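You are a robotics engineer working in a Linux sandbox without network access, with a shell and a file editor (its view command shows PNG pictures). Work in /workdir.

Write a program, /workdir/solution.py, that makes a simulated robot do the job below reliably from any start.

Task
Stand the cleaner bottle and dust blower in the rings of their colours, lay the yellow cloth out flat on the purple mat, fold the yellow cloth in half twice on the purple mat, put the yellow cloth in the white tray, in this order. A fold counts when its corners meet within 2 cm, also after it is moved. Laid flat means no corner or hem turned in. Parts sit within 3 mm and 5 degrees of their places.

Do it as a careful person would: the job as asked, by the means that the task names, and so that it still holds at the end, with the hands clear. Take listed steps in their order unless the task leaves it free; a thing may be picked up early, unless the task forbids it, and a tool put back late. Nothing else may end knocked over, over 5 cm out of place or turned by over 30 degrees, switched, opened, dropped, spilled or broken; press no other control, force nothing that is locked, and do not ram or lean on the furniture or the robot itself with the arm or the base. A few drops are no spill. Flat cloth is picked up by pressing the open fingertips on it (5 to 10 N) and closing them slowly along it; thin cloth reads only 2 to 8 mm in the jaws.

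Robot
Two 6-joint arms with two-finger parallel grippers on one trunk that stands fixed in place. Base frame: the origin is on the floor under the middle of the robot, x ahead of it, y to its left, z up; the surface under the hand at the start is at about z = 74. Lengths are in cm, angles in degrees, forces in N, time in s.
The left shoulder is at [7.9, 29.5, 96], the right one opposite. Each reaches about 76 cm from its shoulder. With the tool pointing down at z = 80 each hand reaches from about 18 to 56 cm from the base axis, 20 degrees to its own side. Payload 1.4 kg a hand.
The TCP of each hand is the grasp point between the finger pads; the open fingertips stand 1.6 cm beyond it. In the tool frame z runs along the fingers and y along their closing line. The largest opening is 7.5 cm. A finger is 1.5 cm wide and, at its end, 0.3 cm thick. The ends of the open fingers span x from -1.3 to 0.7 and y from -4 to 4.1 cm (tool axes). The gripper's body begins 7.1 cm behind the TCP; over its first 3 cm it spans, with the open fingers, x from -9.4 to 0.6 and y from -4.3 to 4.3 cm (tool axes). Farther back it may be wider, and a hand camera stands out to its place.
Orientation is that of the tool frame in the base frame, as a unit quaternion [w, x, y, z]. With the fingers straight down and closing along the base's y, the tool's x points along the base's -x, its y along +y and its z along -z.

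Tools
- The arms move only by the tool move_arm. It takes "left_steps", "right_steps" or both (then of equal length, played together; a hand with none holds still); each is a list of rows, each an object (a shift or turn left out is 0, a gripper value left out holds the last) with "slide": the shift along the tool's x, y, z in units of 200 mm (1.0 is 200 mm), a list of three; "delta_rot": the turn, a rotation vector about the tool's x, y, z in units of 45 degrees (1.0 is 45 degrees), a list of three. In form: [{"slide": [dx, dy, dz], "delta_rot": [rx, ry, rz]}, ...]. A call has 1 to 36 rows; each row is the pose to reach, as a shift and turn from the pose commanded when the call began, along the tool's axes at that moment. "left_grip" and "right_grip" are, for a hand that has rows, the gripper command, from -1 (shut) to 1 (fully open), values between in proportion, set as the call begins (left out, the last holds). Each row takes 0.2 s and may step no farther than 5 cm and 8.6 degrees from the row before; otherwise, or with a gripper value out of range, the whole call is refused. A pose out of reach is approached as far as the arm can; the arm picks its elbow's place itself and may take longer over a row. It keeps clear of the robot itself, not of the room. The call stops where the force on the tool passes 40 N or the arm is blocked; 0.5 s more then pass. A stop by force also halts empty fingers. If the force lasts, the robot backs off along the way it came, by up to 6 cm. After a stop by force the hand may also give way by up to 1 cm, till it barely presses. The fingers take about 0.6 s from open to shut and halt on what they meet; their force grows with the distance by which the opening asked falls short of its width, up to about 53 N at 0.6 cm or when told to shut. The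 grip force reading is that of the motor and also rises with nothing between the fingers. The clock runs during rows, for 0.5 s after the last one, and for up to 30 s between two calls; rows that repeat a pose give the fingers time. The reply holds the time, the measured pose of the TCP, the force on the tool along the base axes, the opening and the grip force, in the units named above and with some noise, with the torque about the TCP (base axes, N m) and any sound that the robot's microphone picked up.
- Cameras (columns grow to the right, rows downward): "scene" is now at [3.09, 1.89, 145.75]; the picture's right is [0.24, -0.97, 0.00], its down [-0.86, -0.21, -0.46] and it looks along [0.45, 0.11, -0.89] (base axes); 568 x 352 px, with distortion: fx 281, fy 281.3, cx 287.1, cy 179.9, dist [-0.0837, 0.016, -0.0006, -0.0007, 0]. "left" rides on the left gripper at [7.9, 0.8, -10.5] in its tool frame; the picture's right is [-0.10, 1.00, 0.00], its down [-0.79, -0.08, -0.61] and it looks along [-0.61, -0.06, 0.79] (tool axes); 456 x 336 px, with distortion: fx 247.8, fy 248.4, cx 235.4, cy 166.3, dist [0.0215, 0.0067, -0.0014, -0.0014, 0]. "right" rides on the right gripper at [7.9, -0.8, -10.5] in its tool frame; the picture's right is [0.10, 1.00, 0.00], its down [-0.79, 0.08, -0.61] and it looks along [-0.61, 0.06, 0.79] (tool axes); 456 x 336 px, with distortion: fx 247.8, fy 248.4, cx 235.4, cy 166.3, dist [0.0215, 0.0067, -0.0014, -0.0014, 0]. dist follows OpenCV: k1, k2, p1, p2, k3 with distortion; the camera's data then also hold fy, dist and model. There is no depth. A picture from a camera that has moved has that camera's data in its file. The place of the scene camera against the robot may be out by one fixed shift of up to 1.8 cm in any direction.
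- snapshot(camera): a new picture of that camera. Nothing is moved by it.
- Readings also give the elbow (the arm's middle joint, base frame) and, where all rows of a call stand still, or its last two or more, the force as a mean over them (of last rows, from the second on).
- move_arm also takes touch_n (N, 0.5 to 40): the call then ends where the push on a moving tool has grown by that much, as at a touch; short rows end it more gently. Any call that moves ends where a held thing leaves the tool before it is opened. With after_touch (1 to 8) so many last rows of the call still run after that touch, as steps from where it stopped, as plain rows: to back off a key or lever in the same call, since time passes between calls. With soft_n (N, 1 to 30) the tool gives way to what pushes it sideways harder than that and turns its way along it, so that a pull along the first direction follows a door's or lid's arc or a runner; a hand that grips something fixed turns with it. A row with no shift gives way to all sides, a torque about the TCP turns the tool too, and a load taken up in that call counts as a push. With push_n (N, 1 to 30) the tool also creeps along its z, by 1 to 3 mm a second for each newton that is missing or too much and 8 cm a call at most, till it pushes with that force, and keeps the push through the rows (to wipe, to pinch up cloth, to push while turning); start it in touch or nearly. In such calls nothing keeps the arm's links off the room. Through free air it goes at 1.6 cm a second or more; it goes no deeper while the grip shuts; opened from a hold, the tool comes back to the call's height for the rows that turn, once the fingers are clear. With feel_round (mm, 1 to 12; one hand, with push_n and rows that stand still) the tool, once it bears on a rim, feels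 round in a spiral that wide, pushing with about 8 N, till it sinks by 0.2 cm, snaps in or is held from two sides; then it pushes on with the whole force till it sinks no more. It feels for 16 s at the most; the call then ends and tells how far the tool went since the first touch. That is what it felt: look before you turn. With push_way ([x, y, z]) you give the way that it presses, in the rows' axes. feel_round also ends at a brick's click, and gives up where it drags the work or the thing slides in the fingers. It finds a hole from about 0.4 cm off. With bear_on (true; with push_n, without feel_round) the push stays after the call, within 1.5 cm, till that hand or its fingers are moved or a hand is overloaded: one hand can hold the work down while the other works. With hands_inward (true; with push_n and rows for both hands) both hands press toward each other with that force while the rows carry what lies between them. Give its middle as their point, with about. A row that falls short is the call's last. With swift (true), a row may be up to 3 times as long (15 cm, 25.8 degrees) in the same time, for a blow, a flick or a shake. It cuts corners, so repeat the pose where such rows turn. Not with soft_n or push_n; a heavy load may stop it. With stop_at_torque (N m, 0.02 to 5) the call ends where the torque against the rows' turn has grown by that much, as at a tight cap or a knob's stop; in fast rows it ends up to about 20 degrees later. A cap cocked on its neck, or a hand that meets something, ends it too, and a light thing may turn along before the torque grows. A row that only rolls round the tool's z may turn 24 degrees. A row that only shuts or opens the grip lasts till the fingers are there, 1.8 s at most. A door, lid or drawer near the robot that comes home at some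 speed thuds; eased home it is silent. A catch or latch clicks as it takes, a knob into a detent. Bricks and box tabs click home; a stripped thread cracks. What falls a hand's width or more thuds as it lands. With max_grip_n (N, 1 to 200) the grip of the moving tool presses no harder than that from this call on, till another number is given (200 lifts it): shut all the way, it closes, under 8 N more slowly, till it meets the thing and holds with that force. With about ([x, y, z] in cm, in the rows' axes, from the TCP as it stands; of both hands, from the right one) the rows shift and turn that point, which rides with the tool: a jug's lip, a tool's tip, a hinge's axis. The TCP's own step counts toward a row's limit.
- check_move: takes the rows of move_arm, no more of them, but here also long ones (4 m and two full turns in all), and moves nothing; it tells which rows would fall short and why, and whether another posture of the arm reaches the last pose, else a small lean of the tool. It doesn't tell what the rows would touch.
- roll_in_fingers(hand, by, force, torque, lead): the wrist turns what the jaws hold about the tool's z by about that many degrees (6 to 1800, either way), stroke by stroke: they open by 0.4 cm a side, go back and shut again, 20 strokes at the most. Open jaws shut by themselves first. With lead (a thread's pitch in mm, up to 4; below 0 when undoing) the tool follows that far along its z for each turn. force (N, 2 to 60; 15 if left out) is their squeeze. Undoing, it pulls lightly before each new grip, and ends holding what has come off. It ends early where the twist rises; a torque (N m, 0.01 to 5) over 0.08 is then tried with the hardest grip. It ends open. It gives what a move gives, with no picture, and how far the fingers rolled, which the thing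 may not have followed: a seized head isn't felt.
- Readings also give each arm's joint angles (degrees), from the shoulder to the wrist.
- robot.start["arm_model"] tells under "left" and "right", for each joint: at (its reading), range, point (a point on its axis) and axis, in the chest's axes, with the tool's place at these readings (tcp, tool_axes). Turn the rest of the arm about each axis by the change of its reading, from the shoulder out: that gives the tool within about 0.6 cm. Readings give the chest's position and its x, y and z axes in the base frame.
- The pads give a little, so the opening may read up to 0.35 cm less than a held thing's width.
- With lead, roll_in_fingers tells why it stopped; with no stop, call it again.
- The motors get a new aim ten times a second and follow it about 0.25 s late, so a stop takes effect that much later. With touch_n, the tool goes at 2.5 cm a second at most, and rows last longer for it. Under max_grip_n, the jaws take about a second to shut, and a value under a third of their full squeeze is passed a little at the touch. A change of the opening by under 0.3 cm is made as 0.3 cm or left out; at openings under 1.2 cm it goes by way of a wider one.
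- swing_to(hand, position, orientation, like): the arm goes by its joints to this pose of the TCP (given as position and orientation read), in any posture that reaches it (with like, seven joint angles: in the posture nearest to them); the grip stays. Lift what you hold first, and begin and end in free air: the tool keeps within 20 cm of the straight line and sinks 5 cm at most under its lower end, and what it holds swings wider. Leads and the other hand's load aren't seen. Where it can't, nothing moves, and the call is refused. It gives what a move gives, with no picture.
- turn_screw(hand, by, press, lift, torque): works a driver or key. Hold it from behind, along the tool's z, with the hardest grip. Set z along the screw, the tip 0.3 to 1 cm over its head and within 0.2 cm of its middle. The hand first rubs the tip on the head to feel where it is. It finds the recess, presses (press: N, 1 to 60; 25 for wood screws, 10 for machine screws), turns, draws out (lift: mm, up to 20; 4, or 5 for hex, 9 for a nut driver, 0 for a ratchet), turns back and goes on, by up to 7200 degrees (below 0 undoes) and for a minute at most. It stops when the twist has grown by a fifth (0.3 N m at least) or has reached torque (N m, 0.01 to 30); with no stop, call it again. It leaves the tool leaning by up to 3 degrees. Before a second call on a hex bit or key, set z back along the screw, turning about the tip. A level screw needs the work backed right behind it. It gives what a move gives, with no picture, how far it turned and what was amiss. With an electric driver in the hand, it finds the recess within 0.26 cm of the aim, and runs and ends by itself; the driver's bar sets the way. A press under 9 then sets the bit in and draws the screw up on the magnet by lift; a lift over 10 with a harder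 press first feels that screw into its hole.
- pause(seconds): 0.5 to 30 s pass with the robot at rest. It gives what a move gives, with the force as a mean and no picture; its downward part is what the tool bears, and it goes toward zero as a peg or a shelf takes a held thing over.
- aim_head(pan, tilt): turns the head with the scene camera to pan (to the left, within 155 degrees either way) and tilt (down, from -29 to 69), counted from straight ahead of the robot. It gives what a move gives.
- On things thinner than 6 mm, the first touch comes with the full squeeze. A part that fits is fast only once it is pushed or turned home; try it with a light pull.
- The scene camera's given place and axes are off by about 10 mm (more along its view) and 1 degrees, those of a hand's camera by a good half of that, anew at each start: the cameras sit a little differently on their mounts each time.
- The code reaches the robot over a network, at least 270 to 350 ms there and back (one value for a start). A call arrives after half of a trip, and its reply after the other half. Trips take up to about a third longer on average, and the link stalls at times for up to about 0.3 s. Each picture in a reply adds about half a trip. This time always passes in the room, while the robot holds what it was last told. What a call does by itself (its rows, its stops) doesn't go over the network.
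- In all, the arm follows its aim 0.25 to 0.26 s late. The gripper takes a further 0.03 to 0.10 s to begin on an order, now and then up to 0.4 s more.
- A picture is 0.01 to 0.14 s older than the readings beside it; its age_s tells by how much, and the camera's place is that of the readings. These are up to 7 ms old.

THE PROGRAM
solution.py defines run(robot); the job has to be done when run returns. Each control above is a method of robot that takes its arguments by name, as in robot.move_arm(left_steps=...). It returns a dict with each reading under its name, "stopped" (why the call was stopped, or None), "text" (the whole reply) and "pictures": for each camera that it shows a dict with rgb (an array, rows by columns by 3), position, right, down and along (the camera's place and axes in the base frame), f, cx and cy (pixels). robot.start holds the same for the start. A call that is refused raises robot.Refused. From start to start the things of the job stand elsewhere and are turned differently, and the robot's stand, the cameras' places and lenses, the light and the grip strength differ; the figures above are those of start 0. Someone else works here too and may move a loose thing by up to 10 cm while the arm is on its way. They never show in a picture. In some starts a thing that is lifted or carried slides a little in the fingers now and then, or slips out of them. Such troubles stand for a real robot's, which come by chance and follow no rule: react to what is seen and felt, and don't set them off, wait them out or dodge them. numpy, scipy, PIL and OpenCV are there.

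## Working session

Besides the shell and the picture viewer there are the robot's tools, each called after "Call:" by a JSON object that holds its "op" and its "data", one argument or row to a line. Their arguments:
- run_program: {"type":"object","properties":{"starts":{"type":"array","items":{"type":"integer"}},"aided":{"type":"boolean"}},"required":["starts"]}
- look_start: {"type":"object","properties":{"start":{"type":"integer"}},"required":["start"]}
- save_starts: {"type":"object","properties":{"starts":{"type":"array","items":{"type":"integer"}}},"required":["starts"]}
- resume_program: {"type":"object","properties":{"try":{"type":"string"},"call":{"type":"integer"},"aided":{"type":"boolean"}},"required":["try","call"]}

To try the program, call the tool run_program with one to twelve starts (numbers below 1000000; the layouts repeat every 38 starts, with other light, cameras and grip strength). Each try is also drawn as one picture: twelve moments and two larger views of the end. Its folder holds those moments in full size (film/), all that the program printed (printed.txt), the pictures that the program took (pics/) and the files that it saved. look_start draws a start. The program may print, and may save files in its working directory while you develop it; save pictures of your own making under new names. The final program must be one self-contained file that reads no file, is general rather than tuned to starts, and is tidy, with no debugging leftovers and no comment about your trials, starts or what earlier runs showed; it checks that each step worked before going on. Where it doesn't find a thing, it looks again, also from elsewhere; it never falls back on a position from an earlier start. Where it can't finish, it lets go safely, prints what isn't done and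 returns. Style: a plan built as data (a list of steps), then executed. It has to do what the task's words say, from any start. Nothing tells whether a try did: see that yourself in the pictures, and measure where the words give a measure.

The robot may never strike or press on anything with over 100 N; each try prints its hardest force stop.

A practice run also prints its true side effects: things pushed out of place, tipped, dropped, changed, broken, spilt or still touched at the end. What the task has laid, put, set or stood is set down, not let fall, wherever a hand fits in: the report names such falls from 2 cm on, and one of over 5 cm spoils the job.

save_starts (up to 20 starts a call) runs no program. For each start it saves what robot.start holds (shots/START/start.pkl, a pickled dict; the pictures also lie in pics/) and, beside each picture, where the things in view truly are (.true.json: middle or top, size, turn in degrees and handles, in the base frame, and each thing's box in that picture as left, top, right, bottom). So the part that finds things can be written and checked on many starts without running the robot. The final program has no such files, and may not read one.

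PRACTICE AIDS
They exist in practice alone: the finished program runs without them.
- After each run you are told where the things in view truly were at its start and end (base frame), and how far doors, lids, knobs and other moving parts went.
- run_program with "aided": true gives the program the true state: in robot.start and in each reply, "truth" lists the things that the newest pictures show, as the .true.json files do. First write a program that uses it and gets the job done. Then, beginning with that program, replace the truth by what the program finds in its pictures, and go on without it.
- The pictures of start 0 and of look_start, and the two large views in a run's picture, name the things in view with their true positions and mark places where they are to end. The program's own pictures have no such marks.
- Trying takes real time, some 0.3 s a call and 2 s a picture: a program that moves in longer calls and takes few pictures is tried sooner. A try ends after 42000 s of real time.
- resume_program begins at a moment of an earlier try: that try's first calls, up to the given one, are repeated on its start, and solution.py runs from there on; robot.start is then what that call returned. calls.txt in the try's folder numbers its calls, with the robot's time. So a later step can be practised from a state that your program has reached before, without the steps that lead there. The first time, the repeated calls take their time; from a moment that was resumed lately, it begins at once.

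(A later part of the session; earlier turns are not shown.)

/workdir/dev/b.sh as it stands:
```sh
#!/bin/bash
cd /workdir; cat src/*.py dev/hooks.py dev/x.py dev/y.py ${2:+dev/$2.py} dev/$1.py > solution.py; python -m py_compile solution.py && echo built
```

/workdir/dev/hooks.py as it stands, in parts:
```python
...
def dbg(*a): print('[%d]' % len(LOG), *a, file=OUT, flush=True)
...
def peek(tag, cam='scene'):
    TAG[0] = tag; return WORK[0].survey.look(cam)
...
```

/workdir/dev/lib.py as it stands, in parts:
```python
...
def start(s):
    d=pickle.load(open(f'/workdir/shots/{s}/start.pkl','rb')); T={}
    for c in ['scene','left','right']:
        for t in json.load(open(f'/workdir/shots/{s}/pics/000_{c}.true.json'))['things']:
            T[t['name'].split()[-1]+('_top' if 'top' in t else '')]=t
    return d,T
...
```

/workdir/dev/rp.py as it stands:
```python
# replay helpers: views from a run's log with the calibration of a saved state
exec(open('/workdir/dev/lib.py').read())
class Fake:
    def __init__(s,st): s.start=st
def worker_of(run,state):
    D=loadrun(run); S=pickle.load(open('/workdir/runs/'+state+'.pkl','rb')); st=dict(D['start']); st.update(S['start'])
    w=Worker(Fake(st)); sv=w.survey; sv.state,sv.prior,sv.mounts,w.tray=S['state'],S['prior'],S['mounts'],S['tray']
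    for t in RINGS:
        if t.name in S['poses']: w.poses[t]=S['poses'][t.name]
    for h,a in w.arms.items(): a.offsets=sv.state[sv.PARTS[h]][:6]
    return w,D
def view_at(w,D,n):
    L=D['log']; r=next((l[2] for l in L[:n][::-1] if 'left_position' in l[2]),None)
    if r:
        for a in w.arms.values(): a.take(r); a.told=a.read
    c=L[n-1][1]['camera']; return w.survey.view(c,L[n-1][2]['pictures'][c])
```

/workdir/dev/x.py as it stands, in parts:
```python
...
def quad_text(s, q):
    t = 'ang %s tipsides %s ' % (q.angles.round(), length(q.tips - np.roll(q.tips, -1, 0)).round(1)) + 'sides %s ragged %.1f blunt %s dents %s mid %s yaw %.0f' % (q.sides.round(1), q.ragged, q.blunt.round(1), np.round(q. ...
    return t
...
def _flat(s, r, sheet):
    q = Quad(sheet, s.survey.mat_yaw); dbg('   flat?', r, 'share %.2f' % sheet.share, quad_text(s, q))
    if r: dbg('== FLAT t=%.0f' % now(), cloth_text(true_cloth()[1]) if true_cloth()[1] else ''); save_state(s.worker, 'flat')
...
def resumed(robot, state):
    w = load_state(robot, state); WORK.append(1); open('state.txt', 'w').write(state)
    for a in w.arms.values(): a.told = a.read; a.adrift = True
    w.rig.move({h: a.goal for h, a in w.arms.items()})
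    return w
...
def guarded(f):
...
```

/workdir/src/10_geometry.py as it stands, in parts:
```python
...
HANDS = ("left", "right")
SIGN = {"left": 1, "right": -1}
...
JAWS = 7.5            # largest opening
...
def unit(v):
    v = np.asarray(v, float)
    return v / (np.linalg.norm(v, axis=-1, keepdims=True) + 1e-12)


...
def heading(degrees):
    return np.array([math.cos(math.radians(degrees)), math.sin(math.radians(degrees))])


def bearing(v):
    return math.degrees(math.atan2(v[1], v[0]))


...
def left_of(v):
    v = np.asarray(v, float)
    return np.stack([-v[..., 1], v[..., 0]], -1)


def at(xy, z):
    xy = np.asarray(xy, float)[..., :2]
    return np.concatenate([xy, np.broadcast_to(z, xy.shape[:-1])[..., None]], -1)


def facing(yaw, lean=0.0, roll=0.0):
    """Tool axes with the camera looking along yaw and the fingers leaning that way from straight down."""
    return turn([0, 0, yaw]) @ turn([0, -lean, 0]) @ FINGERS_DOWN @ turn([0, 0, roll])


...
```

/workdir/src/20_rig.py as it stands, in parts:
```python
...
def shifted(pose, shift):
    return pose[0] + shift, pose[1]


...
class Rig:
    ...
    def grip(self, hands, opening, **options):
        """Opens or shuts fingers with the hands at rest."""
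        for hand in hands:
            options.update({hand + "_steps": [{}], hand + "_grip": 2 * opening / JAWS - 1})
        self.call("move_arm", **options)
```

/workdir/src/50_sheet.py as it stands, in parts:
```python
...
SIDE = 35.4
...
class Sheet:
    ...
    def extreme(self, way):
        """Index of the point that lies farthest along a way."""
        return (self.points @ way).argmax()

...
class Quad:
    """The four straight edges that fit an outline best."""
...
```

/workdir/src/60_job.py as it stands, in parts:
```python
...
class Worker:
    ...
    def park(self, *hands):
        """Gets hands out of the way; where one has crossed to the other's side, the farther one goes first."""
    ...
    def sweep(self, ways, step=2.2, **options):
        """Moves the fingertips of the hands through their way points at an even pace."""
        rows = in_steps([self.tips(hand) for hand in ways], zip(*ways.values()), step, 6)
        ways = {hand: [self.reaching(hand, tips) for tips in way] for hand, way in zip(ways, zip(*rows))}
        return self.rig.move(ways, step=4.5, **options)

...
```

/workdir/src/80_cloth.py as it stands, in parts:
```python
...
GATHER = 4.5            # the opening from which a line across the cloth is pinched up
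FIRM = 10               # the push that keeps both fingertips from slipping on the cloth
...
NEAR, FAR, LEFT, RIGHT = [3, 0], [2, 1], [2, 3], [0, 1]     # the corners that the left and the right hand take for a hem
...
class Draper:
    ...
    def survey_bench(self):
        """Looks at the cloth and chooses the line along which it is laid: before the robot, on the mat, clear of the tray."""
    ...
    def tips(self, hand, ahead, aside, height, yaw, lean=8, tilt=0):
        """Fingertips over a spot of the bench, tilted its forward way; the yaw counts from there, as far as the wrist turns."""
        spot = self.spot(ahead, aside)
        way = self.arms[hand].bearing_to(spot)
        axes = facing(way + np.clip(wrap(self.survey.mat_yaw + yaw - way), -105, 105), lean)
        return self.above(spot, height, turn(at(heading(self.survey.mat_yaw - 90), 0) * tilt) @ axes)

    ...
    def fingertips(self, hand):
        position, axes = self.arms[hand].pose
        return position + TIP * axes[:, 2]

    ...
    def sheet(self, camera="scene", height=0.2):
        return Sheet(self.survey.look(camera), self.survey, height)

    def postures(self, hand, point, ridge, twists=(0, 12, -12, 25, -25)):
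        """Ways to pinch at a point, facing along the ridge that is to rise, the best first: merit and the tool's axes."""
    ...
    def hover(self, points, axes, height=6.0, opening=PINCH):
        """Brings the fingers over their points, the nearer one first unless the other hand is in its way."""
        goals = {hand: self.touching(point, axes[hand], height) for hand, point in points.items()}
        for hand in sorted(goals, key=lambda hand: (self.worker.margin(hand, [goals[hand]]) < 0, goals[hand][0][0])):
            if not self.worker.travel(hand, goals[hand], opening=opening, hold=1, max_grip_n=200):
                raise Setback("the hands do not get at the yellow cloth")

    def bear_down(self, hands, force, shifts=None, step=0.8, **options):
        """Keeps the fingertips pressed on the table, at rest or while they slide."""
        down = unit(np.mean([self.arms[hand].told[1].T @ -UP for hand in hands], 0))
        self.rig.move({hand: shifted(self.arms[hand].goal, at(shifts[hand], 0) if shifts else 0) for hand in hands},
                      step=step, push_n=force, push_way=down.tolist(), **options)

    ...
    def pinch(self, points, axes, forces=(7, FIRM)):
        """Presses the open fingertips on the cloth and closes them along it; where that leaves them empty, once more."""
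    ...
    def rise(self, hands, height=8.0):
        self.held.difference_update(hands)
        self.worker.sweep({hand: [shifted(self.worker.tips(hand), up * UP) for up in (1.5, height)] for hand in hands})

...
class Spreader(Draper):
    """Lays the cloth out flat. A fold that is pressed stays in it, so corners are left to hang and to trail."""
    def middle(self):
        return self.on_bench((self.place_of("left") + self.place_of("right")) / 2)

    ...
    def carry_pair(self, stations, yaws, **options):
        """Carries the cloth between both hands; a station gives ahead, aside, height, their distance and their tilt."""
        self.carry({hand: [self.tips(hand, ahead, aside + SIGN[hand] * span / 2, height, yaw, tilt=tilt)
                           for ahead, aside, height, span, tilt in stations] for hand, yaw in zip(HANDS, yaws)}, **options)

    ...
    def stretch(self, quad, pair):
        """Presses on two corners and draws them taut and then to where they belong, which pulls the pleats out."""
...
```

View /workdir/view/a.png

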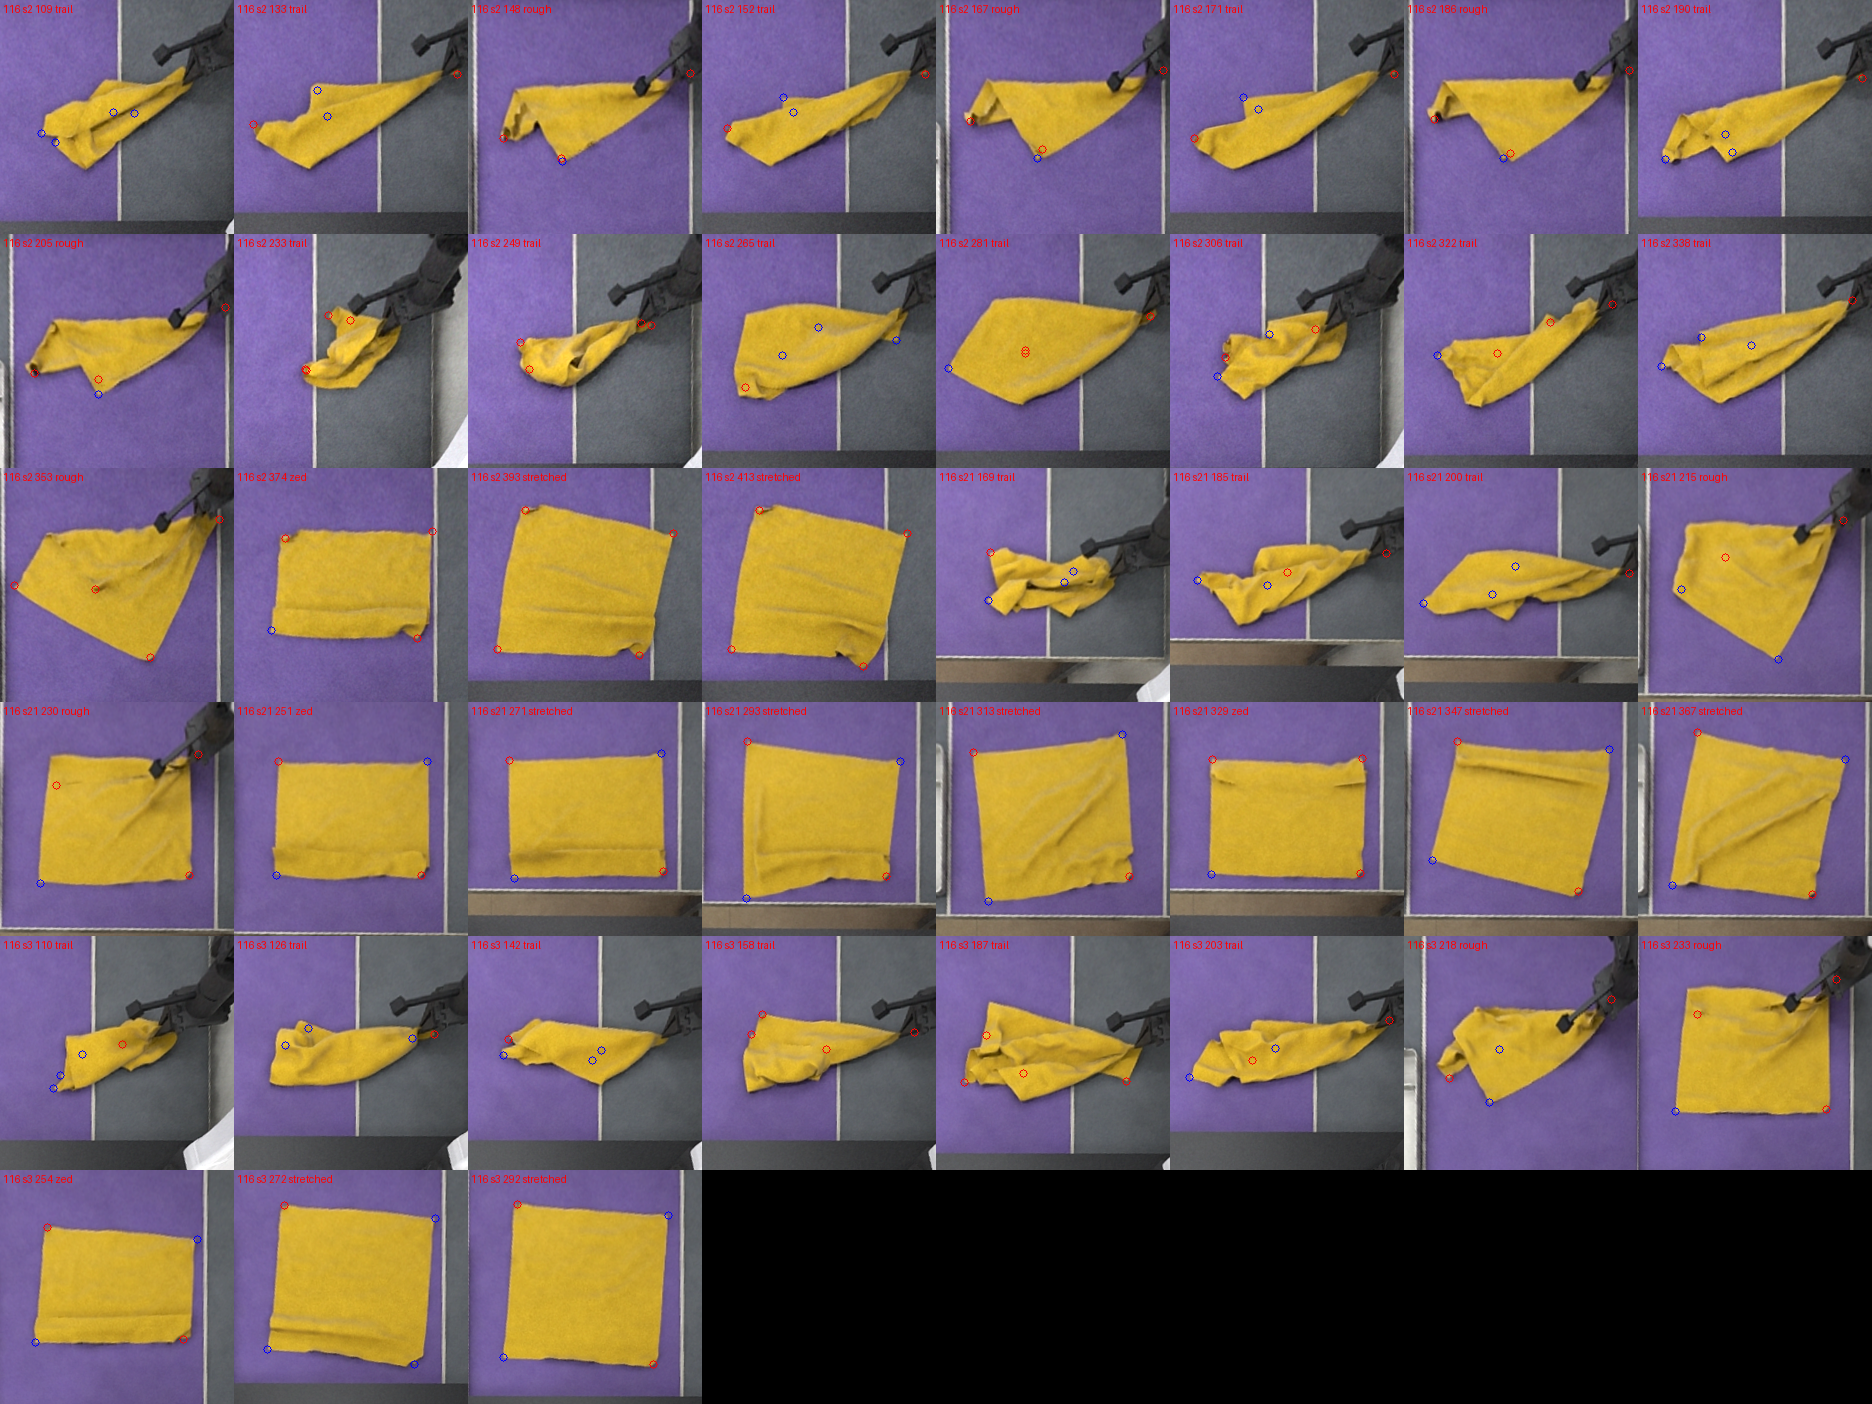

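```bash
cd /workdir; cat > dev/z.py <<'E'
def report(d, tag, park=True):
    if park: d.worker.park()
    TAG[0] = tag; sheet = d.sheet(); q = Quad(sheet, d.survey.mat_yaw); dbg('>>', tag, 'share %.2f' % sheet.share, quad_text(d, q)); return sheet, q
def closeup(d, h, p, out, tag, height=4):
    p = p - 1.5 * out
    d.hover({h: p}, {h: d.postures(h, p, left_of(out), (0, 20, -20, 40, -40, 180, 160, -160, 140, -140))[0][1]}, height, JAWS); peek(tag, h)
def zhold(d, sheet, m):
    ends = [sheet.extreme(heading(d.survey.mat_yaw + w)) for w in (135, -135)]
    n = round(m / sheet.SPACING); N = len(sheet.points)
    edge = {h: sheet.points[(k - SIGN[h] * n) % N] for h, k in zip(HANDS, ends)}
    left = unit(edge['left'] - edge['right'])
    points = {h: edge[h] - 1.5 * s * left for h, s in SIGN.items()}
    axes = {h: facing(bearing(-s * left), 8) for h, s in SIGN.items()}
    d.hover(points, axes, 4, GATHER); d.pinch(points, axes, (FIRM, FIRM))
    apart = d.apart(); span = min(apart + 2, SIDE - 2.5); L = SIDE - m; Y = (-90, 90)
    d.carry_pair([(d.middle()[0] + 6, 0, 12, apart, 0), (58, 0, L + 3, span, 0), (67, 0, L + 2, span, 0)], Y, hold=3)
    return span, L, Y
def zlay(d, sheet, kind):
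    m, h, tilt = {'L1': (6.5, 6.5, 35), 'L2': (6, 5, 48), 'L3': (6, 5, 40)}[kind]
    span, L, Y = zhold(d, sheet, m); x = 62.5 - L + .55 * h - 1
    d.carry_pair([(66, 0, L - 1.5, span, 0), (66 - (L - 10) - 1, 0, 11, span, -tilt), (x, 0, h, span, -tilt)], Y, step=1.8)
    peek('dragged' + kind, 'left')
    if kind == 'L1': d.carry_pair([(x + 0.5, 0, 4.5, span, -tilt), (x + 2.5, 0, 2.2, span, -tilt)], Y, step=1.2)
    if kind == 'L2': d.carry_pair([(x + 0.8, 0, 1.6, span, -tilt)], Y, step=1.0)
    if kind == 'L3':
        d.carry_pair([(x + 1, 0, 1.4, span, -tilt)], Y, step=1.0); d.carry_pair([(x + 1.3, 0, 0.6, span - 0.2, 0)], Y, step=0.8, exact=True)
    peek('down', 'left')
    back = -heading(d.survey.mat_yaw)
    if kind == 'L3':
        d.bear_down(HANDS, 5, hold=3); start = {k: d.fingertips(k)[:2] for k in HANDS}
        for opening in (2.5, 5, JAWS): d.bear_down(HANDS, 5, {k: start[k] + opening / 2 * back - d.fingertips(k)[:2] for k in HANDS}, 0.7, hold=1, opening=opening)
        peek('opened', 'left')
    else:
        d.rig.grip(HANDS, 3); d.worker.sweep({k: [shifted(d.worker.tips(k), at(-back * tilt / 15, 2.5))] for k in HANDS})
    d.rise(HANDS)
E
cat > dev/e86.py <<'E'
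def go(robot):
    w = resumed(robot, '089_start9/stood'); d = Spreader(w); d.survey_bench(); sheet, q = report(d, 'start')
    for kind in ('L2', 'L3', 'L1', 'L3', 'L2'):
        zlay(d, sheet, kind); sheet, q = report(d, 'zlaid' + kind)
        d.stretch(q, NEAR); sheet, q = report(d, 'pulled')
run = guarded(go)
E
bash dev/b.sh e86 z
```

```text
built
```

Call:
{"op": "resume_program", "data": {
  "try": "089_start9",
  "call": 127,
  "aided": true
}}

```text
start 9: the program ran to its end; ended at 679 s after 191 calls; force stops 0; side effects: none; picture: runs/117_start9/film.png
truly, at the start (base frame, cm): blue screen cleaner bottle middle [41.1, 13.7, 81.2], turned -42.0 degrees; red dust blower middle [38.4, 1.0, 80.4], turned -60.0 degrees; yellow cloth middle [43.7, -37.0, 76.0], its own corners [[39.2, -33.6, 74.1], [36.5, -43.1, 74.1], [51.5, -36.6, 74.1], [42.5, -29.6, 76.3]], 24% lying open; purple mat top [49.6, 3.6, 74.0], turned -90.0 degrees; white tray top [31.8, 41.9, 74.4], turned -90.0 degrees; white tray middle [35.6, 41.9, 75.8], turned -90.0 degrees; red-taped hard disk middle [32.6, 69.8, 79.6], turned -90.0 degrees; disk holder middle [32.6, 69.8, 75.6], turned -90.0 degrees; hard disk middle [32.6, 83.2, 80.4], turned -90.0 degrees
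truly, at the end (base frame, cm): blue screen cleaner bottle middle [48.0, 46.9, 81.6], turned 8.0 degrees; red dust blower middle [48.2, 36.9, 80.8], turned 20.0 degrees; yellow cloth middle [35.0, 0.8, 74.4], its own corners [[28.3, 16.8, 74.3], [48.6, 19.9, 74.1], [52.2, -15.1, 74.1], [26.2, -15.9, 74.1]], 75% lying open; purple mat top [49.6, 3.6, 74.0], turned -90.0 degrees; white tray top [31.8, 41.9, 74.4], turned -90.0 degrees; white tray middle [35.6, 41.9, 75.8], turned -90.0 degrees; red-taped hard disk middle [32.6, 69.8, 79.6], turned -90.0 degrees; disk holder middle [32.6, 69.8, 75.6], turned -90.0 degrees
```

```bash
cd /workdir; R=$(ls runs | tail -1); grep -E '<|SETB|TROU|CRA|STOP|REACH' runs/$R/dbg.txt; python dev/tv.py x.9 c6 mark w24 $R 'dr*' 'z*' 'pu*' down opened
```

```text
[2]   <survey_bench> t=251 open 0.84 top 3.3 (38.0 21.6 0.1) (65.6 16.4 0.1) (66.4 -14.8 0.9) (31.5 -13.1 0.1) sides [28.1 31.2 35.  35.3]
[3]   <start> t=251 open 0.84 top 3.3 (38.0 21.6 0.1) (65.6 16.4 0.1) (66.4 -14.8 0.9) (31.5 -13.1 0.1) sides [28.1 31.2 35.  35.3]
[21]   <zlaidL2> t=301 open 0.79 top 2.1 (32.7 16.8 0.1) (62.2 17.4 0.3) (61.6 -18.0 0.1) (34.2 -17.3 0.3) sides [29.5 35.4 27.4 34.1]
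[40]   <pulled> t=336 open 0.89 top 2.0 (26.5 17.7 0.1) (60.2 12.2 0.3) (53.5 -22.8 0.1) (25.9 -17.5 0.1) sides [34.1 35.6 28.1 35.2]
[62]   <zlaidL3> t=394 open 0.92 top 2.0 (27.2 18.1 0.1) (59.0 20.4 0.1) (61.7 -15.3 0.1) (26.2 -15.7 0.1) sides [31.9 35.8 35.5 33.8]
[81]   <pulled> t=426 open 0.92 top 1.4 (26.2 18.1 0.2) (56.6 21.4 0.1) (60.8 -13.7 0.1) (26.1 -16.2 0.1) sides [30.6 35.4 34.8 34.3]
[99]   <zlaidL1> t=476 open 0.72 top 2.9 (37.0 15.9 1.2) (57.7 20.1 0.1) (61.8 -15.2 0.1) (35.0 -17.3 0.1) sides [21.2 35.5 26.9 33.3]
[117]   <pulled> t=510 open 0.89 top 1.5 (28.2 15.7 0.1) (54.0 21.6 0.1) (60.9 -12.9 0.1) (26.7 -18.8 0.1) sides [26.5 35.2 34.7 34.5]
[139]   <zlaidL3> t=568 open 0.86 top 2.2 (33.7 16.6 0.2) (56.7 19.3 0.1) (59.3 -16.3 0.1) (25.3 -15.7 0.1) sides [23.2 35.7 34.  33.4]
[157]   <pulled> t=599 open 0.84 top 2.0 (29.7 16.6 0.2) (52.3 20.8 0.1) (58.0 -14.2 0.1) (25.4 -16.6 0.1) sides [23.  35.5 32.7 33.5]
[175]   <zlaidL2> t=650 open 0.75 top 3.5 (33.8 16.0 1.4) (55.7 18.8 0.1) (57.8 -16.7 0.1) (32.8 -16.4 0.1) sides [22.1 35.6 25.  32.4]
[191]   <pulled> t=679 open 0.75 top 1.7 (29.2 16.5 0.3) (49.5 19.6 0.1) (53.1 -15.4 0.1) (27.1 -16.2 0.1) sides [20.5 35.2 26.  32.8]
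```

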